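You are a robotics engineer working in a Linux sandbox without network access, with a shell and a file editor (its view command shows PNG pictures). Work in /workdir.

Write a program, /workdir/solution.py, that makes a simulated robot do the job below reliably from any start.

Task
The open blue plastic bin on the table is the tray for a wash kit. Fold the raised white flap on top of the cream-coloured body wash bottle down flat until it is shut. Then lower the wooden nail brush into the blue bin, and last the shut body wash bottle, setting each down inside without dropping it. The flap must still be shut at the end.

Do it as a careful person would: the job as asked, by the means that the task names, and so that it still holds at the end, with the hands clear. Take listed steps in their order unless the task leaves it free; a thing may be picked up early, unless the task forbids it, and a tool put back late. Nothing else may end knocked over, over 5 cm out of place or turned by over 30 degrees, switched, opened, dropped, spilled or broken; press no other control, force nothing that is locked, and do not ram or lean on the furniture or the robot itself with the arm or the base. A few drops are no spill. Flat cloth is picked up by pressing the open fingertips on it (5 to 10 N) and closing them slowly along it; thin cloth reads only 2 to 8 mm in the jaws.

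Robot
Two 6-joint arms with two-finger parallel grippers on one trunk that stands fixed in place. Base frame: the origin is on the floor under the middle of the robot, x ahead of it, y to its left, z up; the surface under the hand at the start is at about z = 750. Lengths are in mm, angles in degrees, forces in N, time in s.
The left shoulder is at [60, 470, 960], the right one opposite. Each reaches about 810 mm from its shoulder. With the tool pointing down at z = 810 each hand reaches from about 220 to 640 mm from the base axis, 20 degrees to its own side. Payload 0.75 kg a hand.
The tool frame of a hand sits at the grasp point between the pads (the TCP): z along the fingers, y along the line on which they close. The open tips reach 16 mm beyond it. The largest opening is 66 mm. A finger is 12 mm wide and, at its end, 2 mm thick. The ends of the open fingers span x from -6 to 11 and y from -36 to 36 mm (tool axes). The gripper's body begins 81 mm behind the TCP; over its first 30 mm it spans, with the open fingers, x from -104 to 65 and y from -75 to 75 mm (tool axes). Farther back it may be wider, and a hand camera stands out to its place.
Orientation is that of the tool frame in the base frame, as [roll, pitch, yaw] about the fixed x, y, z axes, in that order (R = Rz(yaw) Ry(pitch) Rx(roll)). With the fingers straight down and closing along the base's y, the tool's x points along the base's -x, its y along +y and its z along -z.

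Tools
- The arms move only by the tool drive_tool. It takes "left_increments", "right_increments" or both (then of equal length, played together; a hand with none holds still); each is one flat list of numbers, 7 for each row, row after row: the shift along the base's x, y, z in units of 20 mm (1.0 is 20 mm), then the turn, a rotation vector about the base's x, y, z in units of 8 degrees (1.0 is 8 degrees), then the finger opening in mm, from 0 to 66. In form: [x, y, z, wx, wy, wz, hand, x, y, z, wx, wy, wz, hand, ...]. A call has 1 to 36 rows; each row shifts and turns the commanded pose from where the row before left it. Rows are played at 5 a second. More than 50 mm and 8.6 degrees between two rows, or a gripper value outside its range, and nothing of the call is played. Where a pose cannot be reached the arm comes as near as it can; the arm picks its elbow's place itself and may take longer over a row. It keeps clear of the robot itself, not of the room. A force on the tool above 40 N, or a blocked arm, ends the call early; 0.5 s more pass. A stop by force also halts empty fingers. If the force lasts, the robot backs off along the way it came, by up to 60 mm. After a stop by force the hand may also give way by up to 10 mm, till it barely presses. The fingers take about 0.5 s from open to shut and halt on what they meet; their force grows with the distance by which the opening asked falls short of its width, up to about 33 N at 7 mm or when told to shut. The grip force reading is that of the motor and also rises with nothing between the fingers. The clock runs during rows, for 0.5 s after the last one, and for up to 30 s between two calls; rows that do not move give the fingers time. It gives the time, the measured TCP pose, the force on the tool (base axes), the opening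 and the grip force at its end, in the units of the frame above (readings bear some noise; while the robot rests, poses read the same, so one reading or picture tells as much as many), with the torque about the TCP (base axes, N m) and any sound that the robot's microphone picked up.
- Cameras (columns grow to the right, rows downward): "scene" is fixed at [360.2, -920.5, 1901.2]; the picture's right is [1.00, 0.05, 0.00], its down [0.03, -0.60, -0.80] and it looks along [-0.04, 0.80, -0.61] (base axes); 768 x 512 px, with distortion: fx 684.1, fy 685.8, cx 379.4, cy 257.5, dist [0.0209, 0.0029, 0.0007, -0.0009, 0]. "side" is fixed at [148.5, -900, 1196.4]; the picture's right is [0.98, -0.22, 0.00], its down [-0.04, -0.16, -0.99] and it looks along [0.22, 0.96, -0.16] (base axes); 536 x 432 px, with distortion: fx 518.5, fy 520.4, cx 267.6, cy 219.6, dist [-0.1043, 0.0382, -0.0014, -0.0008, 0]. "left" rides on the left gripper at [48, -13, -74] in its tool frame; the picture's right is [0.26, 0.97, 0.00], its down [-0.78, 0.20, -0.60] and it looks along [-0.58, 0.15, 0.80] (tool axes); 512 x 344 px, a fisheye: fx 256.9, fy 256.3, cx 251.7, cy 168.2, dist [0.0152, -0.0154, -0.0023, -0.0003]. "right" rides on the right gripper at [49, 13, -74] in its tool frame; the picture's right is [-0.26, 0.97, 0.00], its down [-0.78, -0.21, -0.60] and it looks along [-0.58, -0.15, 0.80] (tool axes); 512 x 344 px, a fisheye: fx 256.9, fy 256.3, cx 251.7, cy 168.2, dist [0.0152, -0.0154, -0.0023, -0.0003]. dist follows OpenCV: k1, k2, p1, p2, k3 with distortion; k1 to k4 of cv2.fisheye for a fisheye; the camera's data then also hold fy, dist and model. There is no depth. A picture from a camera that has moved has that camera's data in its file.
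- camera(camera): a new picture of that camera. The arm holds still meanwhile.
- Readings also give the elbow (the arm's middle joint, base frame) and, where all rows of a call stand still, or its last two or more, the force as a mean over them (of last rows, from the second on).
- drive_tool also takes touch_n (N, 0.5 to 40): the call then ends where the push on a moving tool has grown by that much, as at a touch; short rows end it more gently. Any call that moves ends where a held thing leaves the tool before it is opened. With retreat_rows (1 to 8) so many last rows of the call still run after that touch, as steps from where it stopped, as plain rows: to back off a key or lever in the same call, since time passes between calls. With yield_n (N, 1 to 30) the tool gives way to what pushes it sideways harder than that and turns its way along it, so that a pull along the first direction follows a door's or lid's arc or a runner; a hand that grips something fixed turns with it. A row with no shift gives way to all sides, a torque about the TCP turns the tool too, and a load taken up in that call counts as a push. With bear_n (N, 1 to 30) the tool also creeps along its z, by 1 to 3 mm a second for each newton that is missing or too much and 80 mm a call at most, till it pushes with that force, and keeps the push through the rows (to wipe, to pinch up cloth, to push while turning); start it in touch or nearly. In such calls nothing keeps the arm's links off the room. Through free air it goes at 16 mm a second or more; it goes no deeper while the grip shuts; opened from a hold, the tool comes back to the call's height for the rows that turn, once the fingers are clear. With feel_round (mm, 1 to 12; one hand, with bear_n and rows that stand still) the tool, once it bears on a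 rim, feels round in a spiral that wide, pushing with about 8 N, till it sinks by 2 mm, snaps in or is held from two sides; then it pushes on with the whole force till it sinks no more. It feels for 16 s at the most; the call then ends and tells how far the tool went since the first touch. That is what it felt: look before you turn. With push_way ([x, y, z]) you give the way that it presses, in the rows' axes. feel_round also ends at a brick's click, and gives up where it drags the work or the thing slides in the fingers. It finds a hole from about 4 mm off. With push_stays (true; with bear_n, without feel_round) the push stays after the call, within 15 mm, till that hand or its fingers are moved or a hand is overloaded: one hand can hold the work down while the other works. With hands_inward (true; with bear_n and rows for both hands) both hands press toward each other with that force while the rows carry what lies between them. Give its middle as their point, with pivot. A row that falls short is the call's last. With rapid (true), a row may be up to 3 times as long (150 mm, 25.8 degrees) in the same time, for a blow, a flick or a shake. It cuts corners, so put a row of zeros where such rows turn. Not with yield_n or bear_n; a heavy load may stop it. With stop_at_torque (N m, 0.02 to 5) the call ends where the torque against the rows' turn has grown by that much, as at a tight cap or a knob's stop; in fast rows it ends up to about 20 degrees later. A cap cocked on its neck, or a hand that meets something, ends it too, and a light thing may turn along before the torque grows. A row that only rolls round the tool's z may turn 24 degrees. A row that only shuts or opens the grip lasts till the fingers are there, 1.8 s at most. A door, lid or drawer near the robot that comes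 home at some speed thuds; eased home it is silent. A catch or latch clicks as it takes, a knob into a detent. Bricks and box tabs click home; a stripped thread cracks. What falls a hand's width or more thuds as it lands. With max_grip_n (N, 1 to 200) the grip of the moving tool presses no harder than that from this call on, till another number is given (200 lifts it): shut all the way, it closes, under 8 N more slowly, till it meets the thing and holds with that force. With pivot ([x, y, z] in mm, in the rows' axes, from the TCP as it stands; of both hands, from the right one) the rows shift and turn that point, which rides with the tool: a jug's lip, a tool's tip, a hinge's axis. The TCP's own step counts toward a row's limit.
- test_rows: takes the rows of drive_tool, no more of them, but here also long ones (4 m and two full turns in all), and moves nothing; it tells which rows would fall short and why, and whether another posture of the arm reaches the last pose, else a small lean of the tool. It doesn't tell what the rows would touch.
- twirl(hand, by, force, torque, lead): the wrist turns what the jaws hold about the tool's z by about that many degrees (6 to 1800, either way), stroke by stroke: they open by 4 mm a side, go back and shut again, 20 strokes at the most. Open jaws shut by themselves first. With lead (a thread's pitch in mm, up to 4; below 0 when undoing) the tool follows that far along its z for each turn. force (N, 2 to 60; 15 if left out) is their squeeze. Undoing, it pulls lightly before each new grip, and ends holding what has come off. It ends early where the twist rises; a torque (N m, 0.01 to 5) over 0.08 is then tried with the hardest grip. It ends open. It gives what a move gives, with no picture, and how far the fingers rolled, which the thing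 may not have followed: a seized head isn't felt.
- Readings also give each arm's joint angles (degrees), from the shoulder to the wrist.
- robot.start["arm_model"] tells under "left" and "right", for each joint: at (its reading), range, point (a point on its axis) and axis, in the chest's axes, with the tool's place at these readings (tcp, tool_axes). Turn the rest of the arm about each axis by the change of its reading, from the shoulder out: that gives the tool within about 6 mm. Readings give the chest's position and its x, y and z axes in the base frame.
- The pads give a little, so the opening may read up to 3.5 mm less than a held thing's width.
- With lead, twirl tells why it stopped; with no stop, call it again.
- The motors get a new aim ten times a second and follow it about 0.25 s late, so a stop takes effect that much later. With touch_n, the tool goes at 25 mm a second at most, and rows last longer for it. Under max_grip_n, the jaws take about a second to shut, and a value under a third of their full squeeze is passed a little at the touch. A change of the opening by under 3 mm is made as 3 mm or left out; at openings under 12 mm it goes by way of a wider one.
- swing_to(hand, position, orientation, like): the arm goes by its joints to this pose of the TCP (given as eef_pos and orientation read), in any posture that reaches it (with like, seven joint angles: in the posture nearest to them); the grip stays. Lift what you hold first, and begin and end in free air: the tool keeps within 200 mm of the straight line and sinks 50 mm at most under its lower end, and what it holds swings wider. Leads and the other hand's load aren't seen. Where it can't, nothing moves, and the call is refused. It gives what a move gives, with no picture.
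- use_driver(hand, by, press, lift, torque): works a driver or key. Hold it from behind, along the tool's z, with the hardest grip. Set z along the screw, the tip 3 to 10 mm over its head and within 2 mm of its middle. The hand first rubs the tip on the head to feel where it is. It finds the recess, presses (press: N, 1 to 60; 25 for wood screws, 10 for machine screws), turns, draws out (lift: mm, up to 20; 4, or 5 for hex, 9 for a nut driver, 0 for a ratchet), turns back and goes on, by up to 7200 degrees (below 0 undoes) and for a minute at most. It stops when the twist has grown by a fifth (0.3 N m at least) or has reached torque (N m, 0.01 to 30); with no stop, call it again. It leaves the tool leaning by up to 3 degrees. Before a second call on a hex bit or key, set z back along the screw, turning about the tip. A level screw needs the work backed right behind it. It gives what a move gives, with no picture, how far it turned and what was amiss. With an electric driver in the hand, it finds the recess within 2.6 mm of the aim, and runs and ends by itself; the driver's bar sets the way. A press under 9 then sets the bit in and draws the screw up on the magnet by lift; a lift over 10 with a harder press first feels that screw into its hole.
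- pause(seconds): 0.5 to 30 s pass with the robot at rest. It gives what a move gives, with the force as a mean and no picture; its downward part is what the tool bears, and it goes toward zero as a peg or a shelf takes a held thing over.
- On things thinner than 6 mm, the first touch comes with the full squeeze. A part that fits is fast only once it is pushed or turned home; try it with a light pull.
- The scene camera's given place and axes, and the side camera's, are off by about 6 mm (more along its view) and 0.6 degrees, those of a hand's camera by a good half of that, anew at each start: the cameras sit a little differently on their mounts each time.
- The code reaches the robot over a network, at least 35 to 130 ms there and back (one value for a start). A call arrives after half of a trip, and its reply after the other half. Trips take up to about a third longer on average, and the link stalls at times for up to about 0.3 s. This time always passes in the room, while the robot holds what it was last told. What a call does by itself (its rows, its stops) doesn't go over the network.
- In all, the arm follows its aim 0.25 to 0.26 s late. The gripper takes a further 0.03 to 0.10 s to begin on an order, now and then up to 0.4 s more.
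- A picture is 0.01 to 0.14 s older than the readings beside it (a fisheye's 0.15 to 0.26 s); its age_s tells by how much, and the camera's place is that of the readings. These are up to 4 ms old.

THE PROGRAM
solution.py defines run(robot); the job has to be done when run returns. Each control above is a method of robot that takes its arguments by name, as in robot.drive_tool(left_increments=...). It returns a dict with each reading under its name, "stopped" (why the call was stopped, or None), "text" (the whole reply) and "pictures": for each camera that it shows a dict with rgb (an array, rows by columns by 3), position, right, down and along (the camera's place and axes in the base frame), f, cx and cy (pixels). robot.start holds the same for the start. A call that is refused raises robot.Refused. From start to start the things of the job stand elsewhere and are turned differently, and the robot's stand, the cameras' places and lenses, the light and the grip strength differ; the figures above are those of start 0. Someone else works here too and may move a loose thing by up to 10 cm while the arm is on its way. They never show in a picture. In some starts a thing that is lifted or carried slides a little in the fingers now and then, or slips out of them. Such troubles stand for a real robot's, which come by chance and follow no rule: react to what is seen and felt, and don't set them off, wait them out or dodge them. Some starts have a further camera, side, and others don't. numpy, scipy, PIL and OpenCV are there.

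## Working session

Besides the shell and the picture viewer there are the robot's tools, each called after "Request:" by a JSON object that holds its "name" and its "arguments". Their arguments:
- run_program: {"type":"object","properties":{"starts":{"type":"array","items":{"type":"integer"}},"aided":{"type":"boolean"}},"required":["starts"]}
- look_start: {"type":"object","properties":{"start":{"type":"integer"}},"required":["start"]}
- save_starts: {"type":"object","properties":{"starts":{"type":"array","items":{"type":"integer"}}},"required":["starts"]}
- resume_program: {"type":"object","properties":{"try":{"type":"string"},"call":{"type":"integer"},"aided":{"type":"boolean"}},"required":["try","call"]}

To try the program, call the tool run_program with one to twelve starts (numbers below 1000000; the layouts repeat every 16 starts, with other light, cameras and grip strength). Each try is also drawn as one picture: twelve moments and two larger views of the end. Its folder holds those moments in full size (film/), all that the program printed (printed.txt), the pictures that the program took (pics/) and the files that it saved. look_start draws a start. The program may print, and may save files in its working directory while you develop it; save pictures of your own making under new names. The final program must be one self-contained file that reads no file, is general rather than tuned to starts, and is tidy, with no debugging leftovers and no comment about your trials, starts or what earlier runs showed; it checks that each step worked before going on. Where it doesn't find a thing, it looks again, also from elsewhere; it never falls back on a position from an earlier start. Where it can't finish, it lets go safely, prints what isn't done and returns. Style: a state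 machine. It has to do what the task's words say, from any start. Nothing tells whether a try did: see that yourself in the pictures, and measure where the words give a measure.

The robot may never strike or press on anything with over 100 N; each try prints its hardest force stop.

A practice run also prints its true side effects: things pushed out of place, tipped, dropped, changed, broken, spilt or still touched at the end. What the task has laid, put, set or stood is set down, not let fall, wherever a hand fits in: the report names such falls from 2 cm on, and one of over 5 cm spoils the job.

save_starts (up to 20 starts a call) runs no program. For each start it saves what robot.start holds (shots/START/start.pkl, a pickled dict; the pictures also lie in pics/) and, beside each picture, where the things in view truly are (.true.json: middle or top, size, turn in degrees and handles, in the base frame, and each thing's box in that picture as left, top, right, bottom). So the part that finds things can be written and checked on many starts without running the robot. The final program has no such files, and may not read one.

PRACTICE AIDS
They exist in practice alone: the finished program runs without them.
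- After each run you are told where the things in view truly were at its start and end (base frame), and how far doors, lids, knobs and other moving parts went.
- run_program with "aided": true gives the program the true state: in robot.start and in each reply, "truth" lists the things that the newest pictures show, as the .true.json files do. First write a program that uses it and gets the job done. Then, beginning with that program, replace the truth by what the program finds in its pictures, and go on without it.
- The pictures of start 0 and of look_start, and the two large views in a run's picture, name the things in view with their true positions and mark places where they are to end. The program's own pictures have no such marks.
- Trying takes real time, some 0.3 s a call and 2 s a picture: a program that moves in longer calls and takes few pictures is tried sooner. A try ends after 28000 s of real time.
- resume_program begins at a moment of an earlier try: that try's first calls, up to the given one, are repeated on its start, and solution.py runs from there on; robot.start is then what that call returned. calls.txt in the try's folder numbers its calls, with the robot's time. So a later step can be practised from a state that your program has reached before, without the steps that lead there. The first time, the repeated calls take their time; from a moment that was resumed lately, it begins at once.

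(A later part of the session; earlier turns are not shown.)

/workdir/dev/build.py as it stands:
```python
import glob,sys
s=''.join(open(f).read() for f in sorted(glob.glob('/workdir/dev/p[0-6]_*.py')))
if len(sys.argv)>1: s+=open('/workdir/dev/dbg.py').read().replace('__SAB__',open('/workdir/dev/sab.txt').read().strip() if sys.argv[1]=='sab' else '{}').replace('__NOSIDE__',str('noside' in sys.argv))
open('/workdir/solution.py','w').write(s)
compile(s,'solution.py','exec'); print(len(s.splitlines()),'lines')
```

Request:
{"name": "run_program", "arguments": {"starts": [2000,2001,2002,2003,2004,2005,2006,2007,2008,2009,2010,2011]}}

```text
start 2000: the program ran to its end; ended at 205 s after 125 calls; force stops 0; side effects: none; picture: runs/029_start2000/film.png
truly, at the start (base frame, mm): body wash bottle flip lid middle [301.0, 154.0, 944.0], turned to 110.0 degrees (shut 0.0, open 150.0); nail brush middle [583.0, 261.0, 767.0], turned 105.0 degrees; bottle bin middle [318.0, 361.0, 812.0], turned 88.0 degrees; body wash bottle middle [297.0, 124.0, 838.0], turned -7.0 degrees; kitchen scale tare button middle [504.0, -515.0, 769.0], slid to -0.0 (shut 0.0, open 2.0); bottle cap middle [550.0, -280.0, 831.0], turned -85.0 degrees; kitchen scale middle [590.0, -460.0, 759.0], turned -90.0 degrees; medium travel bottle middle [550.0, -280.0, 793.0], turned -85.0 degrees; bottle cap middle [640.0, -285.0, 831.0], turned -95.0 degrees; medium travel bottle middle [640.0, -285.0, 793.0], turned -95.0 degrees; white spray button middle [649.0, 496.0, 859.0], slid to -0.0 (shut 0.0, open 5.0); spray hood middle [649.0, 496.0, 856.0], turned -25.0 degrees; mixing cup middle [735.0, -395.0, 800.0], turned 0.0 degrees; spray top middle [649.0, 496.0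, 803.0], turned -25.0 degrees
truly, at the end (base frame, mm): body wash bottle flip lid middle [276.0, 351.0, 934.0], turned to -0.0 degrees (shut 0.0, open 150.0); nail brush middle [355.0, 360.0, 771.0], turned -86.0 degrees; bottle bin middle [318.0, 361.0, 812.0], turned 88.0 degrees; body wash bottle middle [276.0, 352.0, 842.0], turned 20.0 degrees; bottle cap middle [550.0, -280.0, 831.0], turned -85.0 degrees; kitchen scale tare button middle [504.0, -515.0, 769.0], slid to -0.0 (shut 0.0, open 2.0); medium travel bottle middle [550.0, -280.0, 793.0], turned -85.0 degrees
truly, parts that move: body wash bottle flip lid turns from 0 (shut) to 150 (open) degrees: 110 at the start, 0 to 110 on the way, -0 at the end; kitchen scale tare button slides from 0 (shut) to 2 (open) mm: -0 at the start, -0 to -0 on the way, -0 at the end; white spray button slides from 0 (shut) to 5 (open) mm: -0 at the start, -0 to -0 on the way, -0 at the end; blue spray button slides from 0 (shut) to 5 (open) mm: -0 at the start, -0 to -0 on the way, -0 at the end; soap pump slides from 0 (shut) to 11 (open) mm: -0 at the start, -0 to -0 on the way, -0 at the end; pump swivel turns from 0 (shut) to 360 (open) degrees: 0 at the start, 0 to 0 on the way, 0 at the end
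The flap is shut, and brush and bottle are in the bin.

start 2001: the program ran to its end; ended at 202 s after 127 calls; force stops 0; side effects: none; picture: runs/029_start2001/film.png
truly, at the start (base frame, mm): body wash bottle flip lid middle [326.0, 111.0, 944.0], turned to 110.0 degrees (shut 0.0, open 150.0); nail brush middle [395.0, 136.0, 767.0], turned 131.0 degrees; bottle bin middle [327.0, 440.0, 812.0], turned 154.0 degrees; body wash bottle middle [296.0, 108.0, 838.0], turned -85.0 degrees; kitchen scale tare button middle [504.0, -465.0, 769.0], slid to -0.0 (shut 0.0, open 2.0); kitchen scale middle [590.0, -410.0, 759.0], turned -90.0 degrees; bottle cap middle [550.0, -230.0, 831.0], turned -85.0 degrees; medium travel bottle middle [550.0, -230.0, 793.0], turned -85.0 degrees; bottle cap middle [640.0, -235.0, 831.0], turned -95.0 degrees; medium travel bottle middle [640.0, -235.0, 793.0], turned -95.0 degrees; mixing cup middle [735.0, -345.0, 800.0], turned 0.0 degrees
truly, at the end (base frame, mm): body wash bottle flip lid middle [280.0, 390.0, 934.0], turned to -0.0 degrees (shut 0.0, open 150.0); nail brush middle [314.0, 476.0, 771.0], turned 155.0 degrees; bottle bin middle [316.0, 447.0, 812.0], turned 156.0 degrees; body wash bottle middle [280.0, 391.0, 842.0], turned -47.0 degrees; kitchen scale tare button middle [504.0, -465.0, 769.0], slid to -0.0 (shut 0.0, open 2.0); bottle cap middle [550.0, -230.0, 831.0], turned -85.0 degrees
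truly, parts that move: body wash bottle flip lid turns from 0 (shut) to 150 (open) degrees: 110 at the start, 0 to 110 on the way, -0 at the end; kitchen scale tare button slides from 0 (shut) to 2 (open) mm: -0 at the start, -0 to -0 on the way, -0 at the end; white spray button slides from 0 (shut) to 5 (open) mm: -0 at the start, -0 to -0 on the way, -0 at the end; blue spray button slides from 0 (shut) to 5 (open) mm: -0 at the start, -0 to -0 on the way, -0 at the end
The flap is shut, and brush and bottle are in the bin.

start 2002: the program ran to its end; ended at 403 s after 216 calls; force stops 0; side effects: none; picture: runs/029_start2002/film.png
truly, at the start (base frame, mm): body wash bottle flip lid middle [314.0, -249.0, 944.0], turned to 110.0 degrees (shut 0.0, open 150.0); nail brush middle [503.0, -44.0, 767.0], turned -96.0 degrees; bottle bin middle [575.0, 157.0, 812.0], turned -19.0 degrees; body wash bottle middle [320.0, -220.0, 838.0], turned 168.0 degrees; bottle cap middle [550.0, -280.0, 831.0], turned -85.0 degrees; medium travel bottle middle [550.0, -280.0, 793.0], turned -85.0 degrees; jar lid middle [540.0, -333.0, 779.0], turned 0.0 degrees; bottle cap middle [640.0, -285.0, 831.0], turned -95.0 degrees; medium travel bottle middle [640.0, -285.0, 793.0], turned -95.0 degrees
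truly, at the end (base frame, mm): body wash bottle flip lid middle [606.0, 188.0, 934.0], turned to -0.0 degrees (shut 0.0, open 150.0); nail brush middle [572.0, 128.0, 771.0], turned -20.0 degrees; bottle bin middle [575.0, 157.0, 812.0], turned -19.0 degrees; body wash bottle middle [606.0, 188.0, 842.0], turned 69.0 degrees; bottle cap middle [550.0, -280.0, 831.0], turned -85.0 degrees; kitchen scale tare button middle [504.0, -515.0, 769.0], slid to -0.0 (shut 0.0, open 2.0); jar lid middle [540.0, -333.0, 779.0], turned 0.0 degrees
truly, parts that move: body wash bottle flip lid turns from 0 (shut) to 150 (open) degrees: 110 at the start, -0 to 110 on the way, -0 at the end; kitchen scale tare button slides from 0 (shut) to 2 (open) mm: -0 at the start, -0 to -0 on the way, -0 at the end; white spray button slides from 0 (shut) to 5 (open) mm: -0 at the start, -0 to -0 on the way, -0 at the end; blue spray button slides from 0 (shut) to 5 (open) mm: -0 at the start, -0 to -0 on the way, -0 at the end; soap pump slides from 0 (shut) to 11 (open) mm: -0 at the start, -0 to -0 on the way, -0 at the end; pump swivel turns from 0 (shut) to 360 (open) degrees: 0 at the start, 0 to 0 on the way, 0 at the end
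pick: the brush does not show from close by
The flap is shut, and brush and bottle are in the bin.

start 2003: the program ran to its end; ended at 234 s after 139 calls; force stops 0; side effects: none; picture: runs/029_start2003/film.png
truly, at the start (base frame, mm): body wash bottle flip lid middle [357.0, 91.0, 944.0], turned to 110.0 degrees (shut 0.0, open 150.0); nail brush middle [520.0, 76.0, 767.0], turned 172.0 degrees; bottle bin middle [462.0, 305.0, 812.0], turned 172.0 degrees; body wash bottle middle [378.0, 70.0, 838.0], turned 45.0 degrees; jar lid middle [490.0, -93.0, 779.0], turned 0.0 degrees; travel jar middle [490.0, -93.0, 766.0], turned 0.0 degrees; bottle cap middle [500.0, -280.0, 831.0], turned -85.0 degrees; medium travel bottle middle [500.0, -280.0, 793.0], turned -85.0 degrees; bottle cap middle [590.0, -285.0, 831.0], turned -95.0 degrees
truly, at the end (base frame, mm): body wash bottle flip lid middle [471.0, 266.0, 934.0], turned to -0.0 degrees (shut 0.0, open 150.0); nail brush middle [471.0, 360.0, 771.0], turned -155.0 degrees; bottle bin middle [462.0, 305.0, 812.0], turned 172.0 degrees; body wash bottle middle [470.0, 267.0, 842.0], turned 70.0 degrees; bottle cap middle [500.0, -280.0, 831.0], turned -85.0 degrees; kitchen scale tare button middle [454.0, -515.0, 769.0], slid to -0.0 (shut 0.0, open 2.0); medium travel bottle middle [500.0, -280.0, 793.0], turned -85.0 degrees; white spray button middle [599.0, 496.0, 859.0], slid to -0.0 (shut 0.0, open 5.0); spray hood middle [599.0, 496.0, 856.0], turned -25.0 degrees; bottle cap middle [590.0, -285.0, 831.0], turned -95.0 degrees; spray top middle [599.0, 496.0, 803.0], turned -25.0 degrees
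truly, parts that move: body wash bottle flip lid turns from 0 (shut) to 150 (open) degrees: 110 at the start, -0 to 110 on the way, -0 at the end; kitchen scale tare button slides from 0 (shut) to 2 (open) mm: -0 at the start, -0 to -0 on the way, -0 at the end; white spray button slides from 0 (shut) to 5 (open) mm: -0 at the start, -0 to -0 on the way, -0 at the end; blue spray button slides from 0 (shut) to 5 (open) mm: -0 at the start, -0 to -0 on the way, -0 at the end; soap pump slides from 0 (shut) to 11 (open) mm: -0 at the start, -0 to -0 on the way, -0 at the end; pump swivel turns from 0 (shut) to 360 (open) degrees: 0 at the start, 0 to 0 on the way, 0 at the end
pick: the brush is not as it was
The flap is shut, and brush and bottle are in the bin.

start 2004: the program ran to its end; ended at 200 s after 120 calls; force stops 0; side effects: none; picture: runs/029_start2004/film.png
truly, at the start (base frame, mm): body wash bottle flip lid middle [297.0, 58.0, 944.0], turned to 110.0 degrees (shut 0.0, open 150.0); nail brush middle [494.0, 77.0, 767.0], turned -70.0 degrees; bottle bin middle [573.0, 273.0, 812.0], turned -53.0 degrees; body wash bottle middle [308.0, 86.0, 838.0], turned 159.0 degrees
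truly, at the end (base frame, mm): body wash bottle flip lid middle [608.0, 308.0, 934.0], turned to -0.0 degrees (shut 0.0, open 150.0); nail brush middle [542.0, 252.0, 771.0], turned 127.0 degrees; bottle bin middle [573.0, 273.0, 812.0], turned -53.0 degrees; body wash bottle middle [608.0, 308.0, 842.0], turned -144.0 degrees
truly, parts that move: body wash bottle flip lid turns from 0 (shut) to 150 (open) degrees: 110 at the start, -0 to 110 on the way, -0 at the end; white spray button slides from 0 (shut) to 5 (open) mm: -0 at the start, -0 to -0 on the way, -0 at the end; blue spray button slides from 0 (shut) to 5 (open) mm: -0 at the start, -0 to -0 on the way, -0 at the end; soap pump slides from 0 (shut) to 11 (open) mm: -0 at the start, -0 to -0 on the way, -0 at the end; pump swivel turns from 0 (shut) to 360 (open) degrees: 0 at the start, 0 to 0 on the way, 0 at the end
The flap is shut, and brush and bottle are in the bin.

start 2005: the program ran to its end; ended at 223 s after 129 calls; force stops 0; side effects: none; picture: runs/029_start2005/film.png
truly, at the start (base frame, mm): body wash bottle flip lid middle [288.0, 153.0, 944.0], turned to 110.0 degrees (shut 0.0, open 150.0); nail brush middle [510.0, 203.0, 767.0], turned -148.0 degrees; bottle bin middle [549.0, 362.0, 812.0], turned -92.0 degrees; body wash bottle middle [307.0, 130.0, 838.0], turned 40.0 degrees; kitchen scale tare button middle [554.0, -515.0, 769.0], slid to -0.0 (shut 0.0, open 2.0); bottle cap middle [600.0, -280.0, 831.0], turned -85.0 degrees; kitchen scale middle [640.0, -460.0, 759.0], turned -90.0 degrees; medium travel bottle middle [600.0, -280.0, 793.0], turned -85.0 degrees; bottle cap middle [690.0, -285.0, 831.0], turned -95.0 degrees;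 medium travel bottle middle [690.0, -285.0, 793.0], turned -95.0 degrees
truly, at the end (base frame, mm): body wash bottle flip lid middle [585.0, 371.0, 934.0], turned to -0.0 degrees (shut 0.0, open 150.0); nail brush middle [511.0, 366.0, 771.0], turned -87.0 degrees; bottle bin middle [549.0, 362.0, 812.0], turned -92.0 degrees; body wash bottle middle [585.0, 371.0, 842.0], turned 82.0 degrees
truly, parts that move: body wash bottle flip lid turns from 0 (shut) to 150 (open) degrees: 110 at the start, -0 to 110 on the way, -0 at the end; kitchen scale tare button slides from 0 (shut) to 2 (open) mm: -0 at the start, -0 to -0 on the way, -0 at the end; white spray button slides from 0 (shut) to 5 (open) mm: -0 at the start, -0 to -0 on the way, -0 at the end; blue spray button slides from 0 (shut) to 5 (open) mm: -0 at the start, -0 to -0 on the way, -0 at the end; soap pump slides from 0 (shut) to 11 (open) mm: -0 at the start, -0 to -0 on the way, -0 at the end; pump swivel turns from 0 (shut) to 360 (open) degrees: 0 at the start, 0 to 0 on the way, 0 at the end
pick: the brush is not as it was
pick: the brush is not as it was
The flap is shut, and brush and bottle are in the bin.

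start 2006: the program ran to its end; ended at 205 s after 121 calls; force stops 0; side effects: none; picture: runs/029_start2006/film.png
truly, at the start (base frame, mm): body wash bottle flip lid middle [216.0, 194.0, 944.0], turned to 110.0 degrees (shut 0.0, open 150.0); nail brush middle [392.0, 66.0, 767.0], turned -44.0 degrees; bottle bin middle [327.0, 400.0, 812.0], turned -54.0 degrees; body wash bottle middle [235.0, 217.0, 838.0], turned 139.0 degrees; kitchen scale tare button middle [504.0, -465.0, 769.0], slid to -0.0 (shut 0.0, open 2.0); kitchen scale middle [590.0, -410.0, 759.0], turned -90.0 degrees; bottle cap middle [550.0, -230.0, 831.0], turned -85.0 degrees; medium travel bottle middle [550.0, -230.0, 793.0], turned -85.0 degrees; bottle cap middle [640.0, -235.0, 831.0], turned -95.0 degrees; medium travel bottle middle [640.0, -235.0, 793.0], turned -95.0 degrees; mixing cup middle [735.0, -345.0, 800.0], turned 0.0 degrees
truly, at the end (base frame, mm): body wash bottle flip lid middle [354.0, 463.0, 934.0], turned to -0.0 degrees (shut 0.0, open 150.0); nail brush middle [302.0, 374.0, 771.0], turned -53.0 degrees; bottle bin middle [327.0, 400.0, 812.0], turned -55.0 degrees; body wash bottle middle [354.0, 463.0, 842.0], turned -149.0 degrees; kitchen scale tare button middle [504.0, -465.0, 769.0], slid to -0.0 (shut 0.0, open 2.0); bottle cap middle [550.0, -230.0, 831.0], turned -85.0 degrees
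truly, parts that move: body wash bottle flip lid turns from 0 (shut) to 150 (open) degrees: 110 at the start, -0 to 110 on the way, -0 at the end; kitchen scale tare button slides from 0 (shut) to 2 (open) mm: -0 at the start, -0 to -0 on the way, -0 at the end; white spray button slides from 0 (shut) to 5 (open) mm: -0 at the start, -0 to -0 on the way, -0 at the end; blue spray button slides from 0 (shut) to 5 (open) mm: -0 at the start, -0 to -0 on the way, -0 at the end
pick: the brush has moved
The flap is shut, and brush and bottle are in the bin.

start 2007: the program ran to its end; ended at 199 s after 121 calls; force stops 0; side effects: none; picture: runs/029_start2007/film.png
truly, at the start (base frame, mm): body wash bottle flip lid middle [242.0, 125.0, 944.0], turned to 110.0 degrees (shut 0.0, open 150.0); nail brush middle [508.0, 26.0, 767.0], turned -23.0 degrees; bottle bin middle [328.0, 359.0, 812.0], turned 47.0 degrees; body wash bottle middle [271.0, 132.0, 838.0], turned 103.0 degrees; kitchen scale tare button middle [504.0, -515.0, 769.0], slid to -0.0 (shut 0.0, open 2.0); bottle cap middle [550.0, -280.0, 831.0], turned -85.0 degrees; kitchen scale middle [590.0, -460.0, 759.0], turned -90.0 degrees; medium travel bottle middle [550.0, -280.0, 793.0], turned -85.0 degrees; bottle cap middle [640.0, -285.0, 831.0], turned -95.0 degrees; medium travel bottle middle [640.0, -285.0, 793.0], turned -95.0 degrees; jar lid middle [419.0, -150.0, 779.0], turned 0.0 degrees; mixing cup middle [735.0, -395.0, 800.0], turned 0.0 degrees; travel jar middle [419.0, -150.0, 766.0], turned 0.0 degrees
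truly, at the end (base frame, mm): body wash bottle flip lid middle [280.0, 379.0, 934.0], turned to -0.0 degrees (shut 0.0, open 150.0); nail brush middle [339.0, 336.0, 771.0], turned -132.0 degrees; bottle bin middle [328.0, 359.0, 812.0], turned 47.0 degrees; body wash bottle middle [280.0, 379.0, 842.0], turned 135.0 degrees; bottle cap middle [550.0, -280.0, 831.0], turned -85.0 degrees; kitchen scale tare button middle [504.0, -515.0, 769.0], slid to -0.0 (shut 0.0, open 2.0); jar lid middle [419.0, -150.0, 779.0], turned 0.0 degrees; medium travel bottle middle [550.0, -280.0, 793.0], turned -85.0 degrees
truly, parts that move: body wash bottle flip lid turns from 0 (shut) to 150 (open) degrees: 110 at the start, -0 to 110 on the way, -0 at the end; kitchen scale tare button slides from 0 (shut) to 2 (open) mm: -0 at the start, -0 to -0 on the way, -0 at the end; white spray button slides from 0 (shut) to 5 (open) mm: -0 at the start, -0 to -0 on the way, -0 at the end; blue spray button slides from 0 (shut) to 5 (open) mm: -0 at the start, -0 to -0 on the way, -0 at the end
The flap is shut, and brush and bottle are in the bin.

start 2008: the program ran to its end; ended at 180 s after 113 calls; force stops 0; side effects: none; picture: runs/029_start2008/film.png
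truly, at the start (base frame, mm): body wash bottle flip lid middle [302.0, 116.0, 944.0], turned to 110.0 degrees (shut 0.0, open 150.0); nail brush middle [353.0, 22.0, 767.0], turned 129.0 degrees; bottle bin middle [403.0, 499.0, 812.0], turned -174.0 degrees; body wash bottle middle [274.0, 126.0, 838.0], turned -110.0 degrees; kitchen scale tare button middle [554.0, -515.0, 769.0], slid to -0.0 (shut 0.0, open 2.0); bottle cap middle [600.0, -280.0, 831.0], turned -85.0 degrees; kitchen scale middle [640.0, -460.0, 759.0], turned -90.0 degrees; medium travel bottle middle [600.0, -280.0, 793.0], turned -85.0 degrees; bottle cap middle [690.0, -285.0, 831.0], turned -95.0 degrees; medium travel bottle middle [690.0, -285.0, 793.0], turned -95.0 degrees; jar lid middle [523.0, -150.0, 779.0], turned 0.0 degrees; travel jar middle [523.0, -150.0, 766.0], turned 0.0 degrees; white spray button middle [699.0, 496.0, 859.0], slid to -0.0 (shut 0.0, open 5.0)
truly, at the end (base frame, mm): body wash bottle flip lid middle [417.0, 459.0, 934.0], turned to -0.0 degrees (shut 0.0, open 150.0); nail brush middle [405.0, 543.0, 771.0], turned -174.0 degrees; bottle bin middle [403.0, 499.0, 812.0], turned -174.0 degrees; body wash bottle middle [417.0, 460.0, 842.0], turned -64.0 degrees
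truly, parts that move: body wash bottle flip lid turns from 0 (shut) to 150 (open) degrees: 110 at the start, 0 to 110 on the way, -0 at the end; kitchen scale tare button slides from 0 (shut) to 2 (open) mm: -0 at the start, -0 to -0 on the way, -0 at the end; white spray button slides from 0 (shut) to 5 (open) mm: -0 at the start, -0 to -0 on the way, -0 at the end; blue spray button slides from 0 (shut) to 5 (open) mm: -0 at the start, -0 to -0 on the way, -0 at the end; pump swivel turns from 0 (shut) to 360 (open) degrees: 0 at the start, 0 to 0 on the way, 0 at the end; soap pump slides from 0 (shut) to 11 (open) mm: -0 at the start, -0 to -0 on the way, -0 at the end
The flap is shut, and brush and bottle are in the bin.

start 2009: the program ran to its end; ended at 271 s after 162 calls; force stops 1, the hardest at 40 N; side effects: none; picture: runs/029_start2009/film.png
truly, at the start (base frame, mm): body wash bottle flip lid middle [282.0, 32.0, 944.0], turned to 110.0 degrees (shut 0.0, open 150.0); nail brush middle [379.0, -293.0, 767.0], turned -5.0 degrees; bottle bin middle [629.0, 111.0, 812.0], turned 48.0 degrees; body wash bottle middle [254.0, 23.0, 838.0], turned -73.0 degrees; dosing cup middle [470.0, -513.0, 774.0], turned -115.0 degrees; sponge middle [333.0, -544.0, 766.0]; jar lid middle [270.0, -423.0, 779.0], turned -45.0 degrees; bottle cap middle [287.0, -508.0, 768.0], turned 91.0 degrees; bottle cap middle [216.0, -619.0, 831.0], turned -140.0 degrees; travel jar middle [270.0, -423.0, 766.0], turned -45.0 degrees; medium travel bottle middle [249.0, -508.0, 768.0], turned 91.0 degrees; medium travel bottle middle [216.0, -619.0, 793.0], turned -140.0 degrees; funnel middle [301.0, -682.0, 787.0], turned 65.0 degrees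; khaki cloth middle [546.0, -722.0, 764.0], its own corners [[354.0, -718.0, 753.0], [455.0, -931.0, 753.0], [745.0, -737.0, 753.0], [651.0, -527.0, 753.0]], 52% lying open; mixing cup middle [205.0, -764.0, 800.0], turned -45.0 degrees
truly, at the end (base frame, mm): body wash bottle flip lid middle [582.0, 140.0, 934.0], turned to -0.0 degrees (shut 0.0, open 150.0); nail brush middle [647.0, 102.0, 771.0], turned 74.0 degrees; bottle bin middle [627.0, 111.0, 812.0], turned 48.0 degrees; body wash bottle middle [582.0, 140.0, 842.0], turned -96.0 degrees; jar lid middle [270.0, -423.0, 779.0], turned -45.0 degrees; travel jar middle [270.0, -423.0, 766.0], turned -45.0 degrees; bottle cap middle [216.0, -619.0, 831.0], turned -140.0 degrees; bottle cap middle [287.0, -508.0, 768.0], turned 91.0 degrees; medium travel bottle middle [249.0, -508.0, 768.0], turned 91.0 degrees; sponge middle [333.0, -544.0, 766.0]; medium travel bottle middle [216.0, -619.0, 793.0], turned -140.0 degrees; dosing cup middle [470.0, -513.0, 774.0], turned -115.0 degrees
truly, parts that move: body wash bottle flip lid turns from 0 (shut) to 150 (open) degrees: 110 at the start, -0 to 110 on the way, -0 at the end; white spray button slides from 0 (shut) to 5 (open) mm: -0 at the start, -0 to -0 on the way, -0 at the end; blue spray button slides from 0 (shut) to 5 (open) mm: -0 at the start, -0 to -0 on the way, -0 at the end; pump swivel turns from 0 (shut) to 360 (open) degrees: 0 at the start, 0 to 0 on the way, 0 at the end
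The flap is shut, and brush and bottle are in the bin.

start 2010: the program ran to its end; ended at 202 s after 125 calls; force stops 0; side effects: none; picture: runs/029_start2010/film.png
truly, at the start (base frame, mm): body wash bottle flip lid middle [292.0, 76.0, 944.0], turned to 110.0 degrees (shut 0.0, open 150.0); nail brush middle [512.0, 137.0, 767.0], turned 127.0 degrees; bottle bin middle [368.0, 418.0, 812.0], turned -45.0 degrees; body wash bottle middle [300.0, 105.0, 838.0], turned 165.0 degrees; kitchen scale tare button middle [554.0, -515.0, 769.0], slid to -0.0 (shut 0.0, open 2.0); bottle cap middle [600.0, -280.0, 831.0], turned -85.0 degrees; kitchen scale middle [640.0, -460.0, 759.0], turned -90.0 degrees; medium travel bottle middle [600.0, -280.0, 793.0], turned -85.0 degrees; bottle cap middle [690.0, -285.0, 831.0], turned -95.0 degrees; medium travel bottle middle [690.0, -285.0, 793.0], turned -95.0 degrees
truly, at the end (base frame, mm): body wash bottle flip lid middle [406.0, 432.0, 934.0], turned to -0.0 degrees (shut 0.0, open 150.0); nail brush middle [340.0, 377.0, 771.0], turned -45.0 degrees; bottle bin middle [368.0, 418.0, 812.0], turned -45.0 degrees; body wash bottle middle [406.0, 431.0, 842.0], turned -142.0 degrees; bottle cap middle [600.0, -280.0, 831.0], turned -85.0 degrees
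truly, parts that move: body wash bottle flip lid turns from 0 (shut) to 150 (open) degrees: 110 at the start, -0 to 110 on the way, -0 at the end; kitchen scale tare button slides from 0 (shut) to 2 (open) mm: -0 at the start, -0 to -0 on the way, -0 at the end; white spray button slides from 0 (shut) to 5 (open) mm: -0 at the start, -0 to -0 on the way, -0 at the end; blue spray button slides from 0 (shut) to 5 (open) mm: -0 at the start, -0 to -0 on the way, -0 at the end
The flap is shut, and brush and bottle are in the bin.

start 2011: the program ran to its end; ended at 199 s after 124 calls; force stops 0; side effects: none; picture: runs/029_start2011/film.png
truly, at the start (base frame, mm): body wash bottle flip lid middle [293.0, 90.0, 944.0], turned to 110.0 degrees (shut 0.0, open 150.0); nail brush middle [601.0, 165.0, 767.0], turned -110.0 degrees; bottle bin middle [418.0, 366.0, 812.0], turned 131.0 degrees; body wash bottle middle [273.0, 68.0, 838.0], turned -43.0 degrees; kitchen scale tare button middle [554.0, -465.0, 769.0], slid to -0.0 (shut 0.0, open 2.0); kitchen scale middle [640.0, -410.0, 759.0], turned -90.0 degrees; bottle cap middle [600.0, -230.0, 831.0], turned -85.0 degrees; medium travel bottle middle [600.0, -230.0, 793.0], turned -85.0 degrees; bottle cap middle [690.0, -235.0, 831.0], turned -95.0 degrees
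truly, at the end (base frame, mm): body wash bottle flip lid middle [388.0, 335.0, 934.0], turned to -0.0 degrees (shut 0.0, open 150.0); nail brush middle [441.0, 400.0, 771.0], turned -47.0 degrees; bottle bin middle [418.0, 366.0, 812.0], turned 131.0 degrees; body wash bottle middle [388.0, 335.0, 842.0], turned -3.0 degrees
truly, parts that move: body wash bottle flip lid turns from 0 (shut) to 150 (open) degrees: 110 at the start, -0 to 110 on the way, -0 at the end; kitchen scale tare button slides from 0 (shut) to 2 (open) mm: -0 at the start, -0 to -0 on the way, -0 at the end; white spray button slides from 0 (shut) to 5 (open) mm: -0 at the start, -0 to -0 on the way, -0 at the end; blue spray button slides from 0 (shut) to 5 (open) mm: -0 at the start, -0 to -0 on the way, -0 at the end
The flap is shut, and brush and bottle are in the bin.
```

View /workdir/runs/029_start2001/film.png

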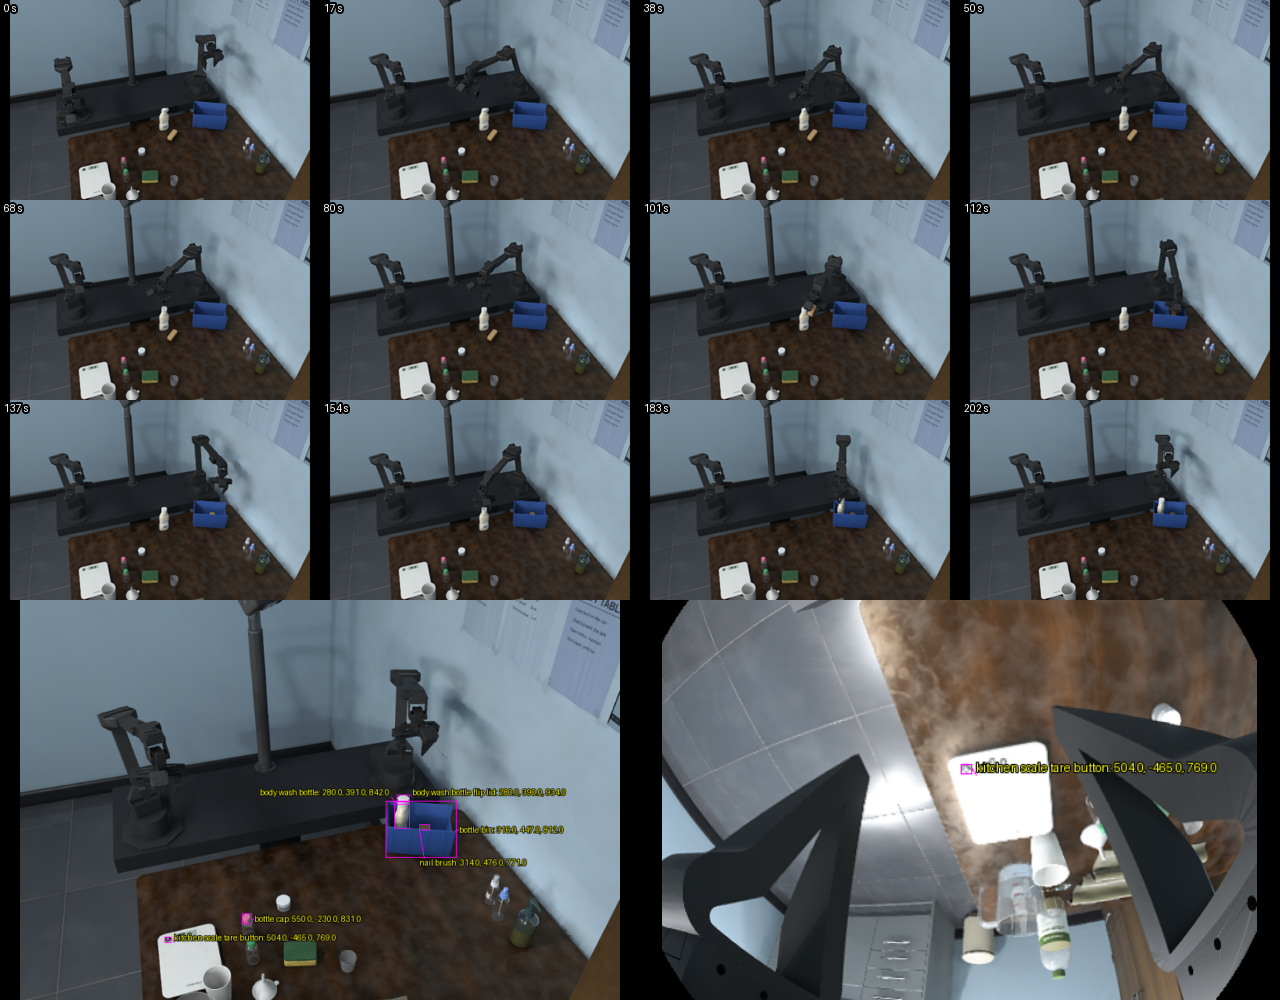

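```bash
cd /workdir/runs; ls 029_start2001 029_start2001/film; head -5 029_start2001/calls.txt; grep -n -i 'stop\|force' 029_start2009/calls.txt | head
```

```text
029_start2001:
calls.txt
film
film.png
pics
printed.txt
solution.py

029_start2001/film:
00_0s.png
01_17s.png
02_38s.png
03_50s.png
04_68s.png
05_80s.png
06_101s.png
07_112s.png
08_137s.png
09_154s.png
10_183s.png
11_202s.png
1 6.2 s drive_tool
2 10.9 s drive_tool
3 11.0 s camera
4 17.3 s drive_tool
5 20.2 s drive_tool
```

```bash
cd /workdir/dev; python3 build.py dbg
```

```text
1755 lines
```

Request:
{"name": "run_program", "arguments": {"starts": [2001,2009,2002,2005], "aided": true}}

```text
start 2001: the program ran to its end; ended at 208 s after 128 calls; force stops 0; side effects: none; picture: runs/030_start2001/film.png
truly, at the start (base frame, mm): body wash bottle flip lid middle [326.0, 111.0, 944.0], turned to 110.0 degrees (shut 0.0, open 150.0); nail brush middle [395.0, 136.0, 767.0], turned 131.0 degrees; bottle bin middle [327.0, 440.0, 812.0], turned 154.0 degrees; body wash bottle middle [296.0, 108.0, 838.0], turned -85.0 degrees; kitchen scale tare button middle [504.0, -465.0, 769.0], slid to -0.0 (shut 0.0, open 2.0); kitchen scale middle [590.0, -410.0, 759.0], turned -90.0 degrees; bottle cap middle [550.0, -230.0, 831.0], turned -85.0 degrees; medium travel bottle middle [550.0, -230.0, 793.0], turned -85.0 degrees; bottle cap middle [640.0, -235.0, 831.0], turned -95.0 degrees; medium travel bottle middle [640.0, -235.0, 793.0], turned -95.0 degrees; mixing cup middle [735.0, -345.0, 800.0], turned 0.0 degrees
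truly, at the end (base frame, mm): body wash bottle flip lid middle [279.0, 381.0, 934.0], turned to -0.0 degrees (shut 0.0, open 150.0); nail brush middle [331.0, 455.0, 771.0], turned 154.0 degrees; bottle bin middle [327.0, 440.0, 812.0], turned 154.0 degrees; body wash bottle middle [279.0, 381.0, 842.0], turned -40.0 degrees; kitchen scale tare button middle [504.0, -465.0, 769.0], slid to -0.0 (shut 0.0, open 2.0); bottle cap middle [550.0, -230.0, 831.0], turned -85.0 degrees
truly, parts that move: body wash bottle flip lid turns from 0 (shut) to 150 (open) degrees: 110 at the start, -0 to 110 on the way, -0 at the end; kitchen scale tare button slides from 0 (shut) to 2 (open) mm: -0 at the start, -0 to -0 on the way, -0 at the end; white spray button slides from 0 (shut) to 5 (open) mm: -0 at the start, -0 to -0 on the way, -0 at the end; blue spray button slides from 0 (shut) to 5 (open) mm: -0 at the start, -0 to -0 on the way, -0 at the end
The flap is shut, and brush and bottle are in the bin.

start 2009: the program ran to its end; ended at 334 s after 179 calls; force stops 1, the hardest at 40 N; side effects: none; picture: runs/030_start2009/film.png
truly, at the start (base frame, mm): body wash bottle flip lid middle [282.0, 32.0, 944.0], turned to 110.0 degrees (shut 0.0, open 150.0); nail brush middle [379.0, -293.0, 767.0], turned -5.0 degrees; bottle bin middle [629.0, 111.0, 812.0], turned 48.0 degrees; body wash bottle middle [254.0, 23.0, 838.0], turned -73.0 degrees; dosing cup middle [470.0, -513.0, 774.0], turned -115.0 degrees; sponge middle [333.0, -544.0, 766.0]; jar lid middle [270.0, -423.0, 779.0], turned -45.0 degrees; bottle cap middle [287.0, -508.0, 768.0], turned 91.0 degrees; bottle cap middle [216.0, -619.0, 831.0], turned -140.0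 degrees; travel jar middle [270.0, -423.0, 766.0], turned -45.0 degrees; medium travel bottle middle [249.0, -508.0, 768.0], turned 91.0 degrees; medium travel bottle middle [216.0, -619.0, 793.0], turned -140.0 degrees; funnel middle [301.0, -682.0, 787.0], turned 65.0 degrees; khaki cloth middle [546.0, -722.0, 764.0], its own corners [[354.0, -718.0, 753.0], [455.0, -931.0, 753.0], [745.0, -737.0, 753.0], [651.0, -527.0, 753.0]], 52% lying open; mixing cup middle [205.0, -764.0, 800.0], turned -45.0 degrees
truly, at the end (base frame, mm): body wash bottle flip lid middle [577.0, 139.0, 934.0], turned to -0.0 degrees (shut 0.0, open 150.0); nail brush middle [647.0, 102.0, 771.0], turned -149.0 degrees; bottle bin middle [628.0, 112.0, 812.0], turned 48.0 degrees; body wash bottle middle [577.0, 139.0, 842.0], turned 39.0 degrees; jar lid middle [270.0, -423.0, 779.0], turned -45.0 degrees; travel jar middle [270.0, -423.0, 766.0], turned -45.0 degrees; bottle cap middle [216.0, -619.0, 831.0], turned -140.0 degrees; bottle cap middle [287.0, -508.0, 768.0], turned 91.0 degrees; medium travel bottle middle [249.0, -508.0, 768.0], turned 91.0 degrees; sponge middle [333.0, -544.0, 766.0]; medium travel bottle middle [216.0, -619.0, 793.0], turned -140.0 degrees; dosing cup middle [470.0, -513.0, 774.0], turned -115.0 degrees
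truly, parts that move: body wash bottle flip lid turns from 0 (shut) to 150 (open) degrees: 110 at the start, -0 to 110 on the way, -0 at the end; white spray button slides from 0 (shut) to 5 (open) mm: -0 at the start, -0 to -0 on the way, -0 at the end; blue spray button slides from 0 (shut) to 5 (open) mm: -0 at the start, -0 to -0 on the way, -0 at the end
pick: the brush does not show from close by
The flap is shut, and brush and bottle are in the bin.

start 2002: the program ran to its end; ended at 367 s after 206 calls; force stops 0; side effects: none; picture: runs/030_start2002/film.png
truly, at the start (base frame, mm): body wash bottle flip lid middle [314.0, -249.0, 944.0], turned to 110.0 degrees (shut 0.0, open 150.0); nail brush middle [503.0, -44.0, 767.0], turned -96.0 degrees; bottle bin middle [575.0, 157.0, 812.0], turned -19.0 degrees; body wash bottle middle [320.0, -220.0, 838.0], turned 168.0 degrees; bottle cap middle [550.0, -280.0, 831.0], turned -85.0 degrees; medium travel bottle middle [550.0, -280.0, 793.0], turned -85.0 degrees; jar lid middle [540.0, -333.0, 779.0], turned 0.0 degrees; bottle cap middle [640.0, -285.0, 831.0], turned -95.0 degrees; medium travel bottle middle [640.0, -285.0, 793.0], turned -95.0 degrees
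truly, at the end (base frame, mm): body wash bottle flip lid middle [603.0, 186.0, 934.0], turned to -0.0 degrees (shut 0.0, open 150.0); nail brush middle [576.0, 128.0, 771.0], turned -21.0 degrees; bottle bin middle [575.0, 157.0, 812.0], turned -19.0 degrees; body wash bottle middle [602.0, 186.0, 842.0], turned 75.0 degrees; bottle cap middle [550.0, -280.0, 831.0], turned -85.0 degrees; jar lid middle [540.0, -333.0, 779.0], turned 0.0 degrees; kitchen scale tare button middle [504.0, -515.0, 769.0], slid to -0.0 (shut 0.0, open 2.0)
truly, parts that move: body wash bottle flip lid turns from 0 (shut) to 150 (open) degrees: 110 at the start, -0 to 110 on the way, -0 at the end; kitchen scale tare button slides from 0 (shut) to 2 (open) mm: -0 at the start, -0 to -0 on the way, -0 at the end; white spray button slides from 0 (shut) to 5 (open) mm: -0 at the start, -0 to -0 on the way, -0 at the end; blue spray button slides from 0 (shut) to 5 (open) mm: -0 at the start, -0 to -0 on the way, -0 at the end; soap pump slides from 0 (shut) to 11 (open) mm: -0 at the start, -0 to -0 on the way, -0 at the end; pump swivel turns from 0 (shut) to 360 (open) degrees: 0 at the start, 0 to 0 on the way, 0 at the end
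The flap is shut, and brush and bottle are in the bin.

start 2005: the program ran to its end; ended at 206 s after 125 calls; force stops 0; side effects: none; picture: runs/030_start2005/film.png
truly, at the start (base frame, mm): body wash bottle flip lid middle [288.0, 153.0, 944.0], turned to 110.0 degrees (shut 0.0, open 150.0); nail brush middle [510.0, 203.0, 767.0], turned -148.0 degrees; bottle bin middle [549.0, 362.0, 812.0], turned -92.0 degrees; body wash bottle middle [307.0, 130.0, 838.0], turned 40.0 degrees; kitchen scale tare button middle [554.0, -515.0, 769.0], slid to -0.0 (shut 0.0, open 2.0); bottle cap middle [600.0, -280.0, 831.0], turned -85.0 degrees; kitchen scale middle [640.0, -460.0, 759.0], turned -90.0 degrees; medium travel bottle middle [600.0, -280.0, 793.0], turned -85.0 degrees; bottle cap middle [690.0, -285.0, 831.0], turned -95.0 degrees; medium travel bottle middle [690.0, -285.0, 793.0], turned -95.0 degrees
truly, at the end (base frame, mm): body wash bottle flip lid middle [588.0, 359.0, 934.0], turned to -0.0 degrees (shut 0.0, open 150.0); nail brush middle [509.0, 363.0, 771.0], turned -95.0 degrees; bottle bin middle [549.0, 362.0, 812.0], turned -92.0 degrees; body wash bottle middle [587.0, 359.0, 842.0], turned 85.0 degrees
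truly, parts that move: body wash bottle flip lid turns from 0 (shut) to 150 (open) degrees: 110 at the start, -0 to 110 on the way, -0 at the end; kitchen scale tare button slides from 0 (shut) to 2 (open) mm: -0 at the start, -0 to -0 on the way, -0 at the end; white spray button slides from 0 (shut) to 5 (open) mm: -0 at the start, -0 to -0 on the way, -0 at the end; blue spray button slides from 0 (shut) to 5 (open) mm: -0 at the start, -0 to -0 on the way, -0 at the end; soap pump slides from 0 (shut) to 11 (open) mm: -0 at the start, -0 to -0 on the way, -0 at the end; pump swivel turns from 0 (shut) to 360 (open) degrees: 0 at the start, 0 to 0 on the way, 0 at the end
The flap is shut, and brush and bottle are in the bin.
```

```bash
cd /workdir/dev; python3 build.py; cmp ../solution.py final_v1.py; python3 chk.py 030
```

```text
1679 lines
== 030_start2001 END 208.1 128 real 259
   held brush: dist 27..[24,28] tilt max 14.0 last 0.0
   held bottle: dist 85..[81,85] tilt max 6.0 last 1.0 ax max 5.7 last 0.6
   low: SEA#1 bin 0.51
== 030_start2002 END 367.2 206 real 464
   held brush: dist 24..[22,24] tilt max 17.0 last 14.0
   held brush: dist 25..[24,26] tilt max 8.0 last 4.0
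   held bottle: dist 79..[78,79] tilt max 4.0 last 0.0 ax max 3.7 last 0.0
   held bottle: dist 85..[85,86] tilt max 7.0 last 0.0 ax max 6.9 last 0.6
== 030_start2005 END 205.7 125 real 253
   held brush: dist 24..[22,24] tilt max 19.0 last 1.0
   held bottle: dist 80..[79,80] tilt max 2.0 last 1.0 ax max 2.2 last 0.8
== 030_start2009 END 334.5 179 real 443
   held brush: dist 21..[21,24] tilt max 8.0 last 6.0
   PICK !! moved nail brush [398.0, 12.0, 767.0] -> [406.0, 77.0, 767.0] yaw 92.0 93.0 tilt 0
   PICK !! moved nail brush [406.0, 77.0, 767.0] -> [407.0, 85.0, 767.0] yaw 93.0 93.0 tilt 0
   PICK !! moved nail brush [407.0, 85.0, 767.0] -> [409.0, 96.0, 767.0] yaw 93.0 92.0 tilt 0
   PICK  ** SETBACK Setback('the brush does not show from close by')
   SET_DOWN !! moved nail brush [657.0, 97.0, 776.0] -> [650.0, 101.0, 776.0] yaw -140.0 -141.0 tilt 40
   SET_DOWN !! moved nail brush [650.0, 101.0, 776.0] -> [649.0, 103.0, 776.0] yaw -141.0 -142.0 tilt 45
   SET_DOWN !! moved nail brush [649.0, 103.0, 776.0] -> [647.0, 104.0, 776.0] yaw -142.0 -143.0 tilt 51
   SET_DOWN !! moved nail brush [647.0, 104.0, 776.0] -> [646.0, 104.0, 775.0] yaw -143.0 -143.0 tilt 55
   SET_DOWN !! moved nail brush [646.0, 104.0, 775.0] -> [647.0, 103.0, 773.0] yaw -143.0 -148.0 tilt 68
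   SET_DOWN !! moved nail brush [647.0, 103.0, 773.0] -> [647.0, 102.0, 771.0] yaw -148.0 -149.0 tilt 77
   held brush: dist 34..[20,34] tilt max 36.0 last 31.0
   INSPECT  .138 t267 l n13 d[-169.9 20.2 -3.2] at [ 618.1 124.6 1028.7] F [-28. 18. -12.] w 65.5 flap -0.0 rerr 78.1 s590 STOP row 3 (left hand): the force on the tool passed its limit at 40 N (the readings
   held bottle: dist 82..[82,89] tilt max 5.0 last 2.0 ax max 4.7 last 1.8
   low: PIC#15 brush 0.31
```

```bash
cd /workdir/runs/029_start2001; ls pics | tr '\n' ' '; grep -n camera calls.txt | tr '\n' ';'; python3 - <<'EOF'
from PIL import Image
fs=['00_0s','06_101s','07_112s','08_137s','10_183s','11_202s']
ims=[Image.open(f'film/{f}.png') for f in fs]; print(ims[0].size)
W,H=ims[0].size
box=(int(W*.55),int(H*.35),int(W*.82),int(H*.72))
cs=[i.crop(box).resize(((box[2]-box[0])*2,(box[3]-box[1])*2),Image.LANCZOS) for i in ims]
w,h=cs[0].size
m=Image.new('RGB',(3*w,2*h))
for k,c in enumerate(cs): m.paste(c,(k%3*w,k//3*h))
m.save('/workdir/pics/m.png')
import numpy as np
for f,i in zip(fs,ims):
    a=np.asarray(i.convert('RGB'),float); b=(a[...,2]>1.6*a[...,0]+10)&(a[...,2]>1.4*a[...,1])
    sub=b[box[1]:box[3],box[0]:box[2]]; ys,xs=np.nonzero(sub); print(f,np.percentile(xs,[0.5,99.5]),np.percentile(ys,[0.5,99.5]))
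EOF
```

```text
000_left.json 000_left.png 000_right.json 000_right.png 000_scene.json 000_scene.png 000_side.json 000_side.png 004_left.json 004_left.png 008_left.json 008_left.png 011_left.json 011_left.png 013_left.json 013_left.png 017_left.json 017_left.png 019_left.json 019_left.png 033_left.json 033_left.png 038_left.json 038_left.png 055_left.json 055_left.png 059_left.json 059_left.png 063_left.json 063_left.png 065_left.json 065_left.png 067_left.json 067_left.png 070_left.json 070_left.png 076_left.json 076_left.png 106_left.json 106_left.png 109_left.json 109_left.png 111_left.json 111_left.png 114_left.json 114_left.png 117_left.json 117_left.png 123_left.json 123_left.png 152_left.json 152_left.png 3:3 11.0 s camera;6:6 20.3 s camera;8:8 25.4 s camera;10:10 28.1 s camera;13:13 32.3 s camera;15:15 35.0 s camera;26:26 51.1 s camera;30:30 58.0 s camera;44:44 76.6 s camera;47:47 82.3 s camera;50:50 87.7 s camera;52:52 89.2 s camera;54:54 91.2 s camera;56:56 93.0 s camera;61:61 104.6 s camera;86:86 140.9 s camera;88:88 144.8 s camera;90:90 147.8 s camera;93:93 151.9 s camera;95:95 154.6 s camera;100:100 165.1 s camera;126:126 197.2 s camera;(640, 400)
00_0s [ 33. 101.] [ 63. 118.]
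06_101s [ 33.   100.24] [ 62.76 118.  ]
07_112s [ 33. 101.] [ 62. 117.]
08_137s [ 34.    101.715] [ 61. 115.]
10_183s [ 34. 102.] [ 62. 115.]
11_202s [ 34.    101.555] [ 62. 115.]
```

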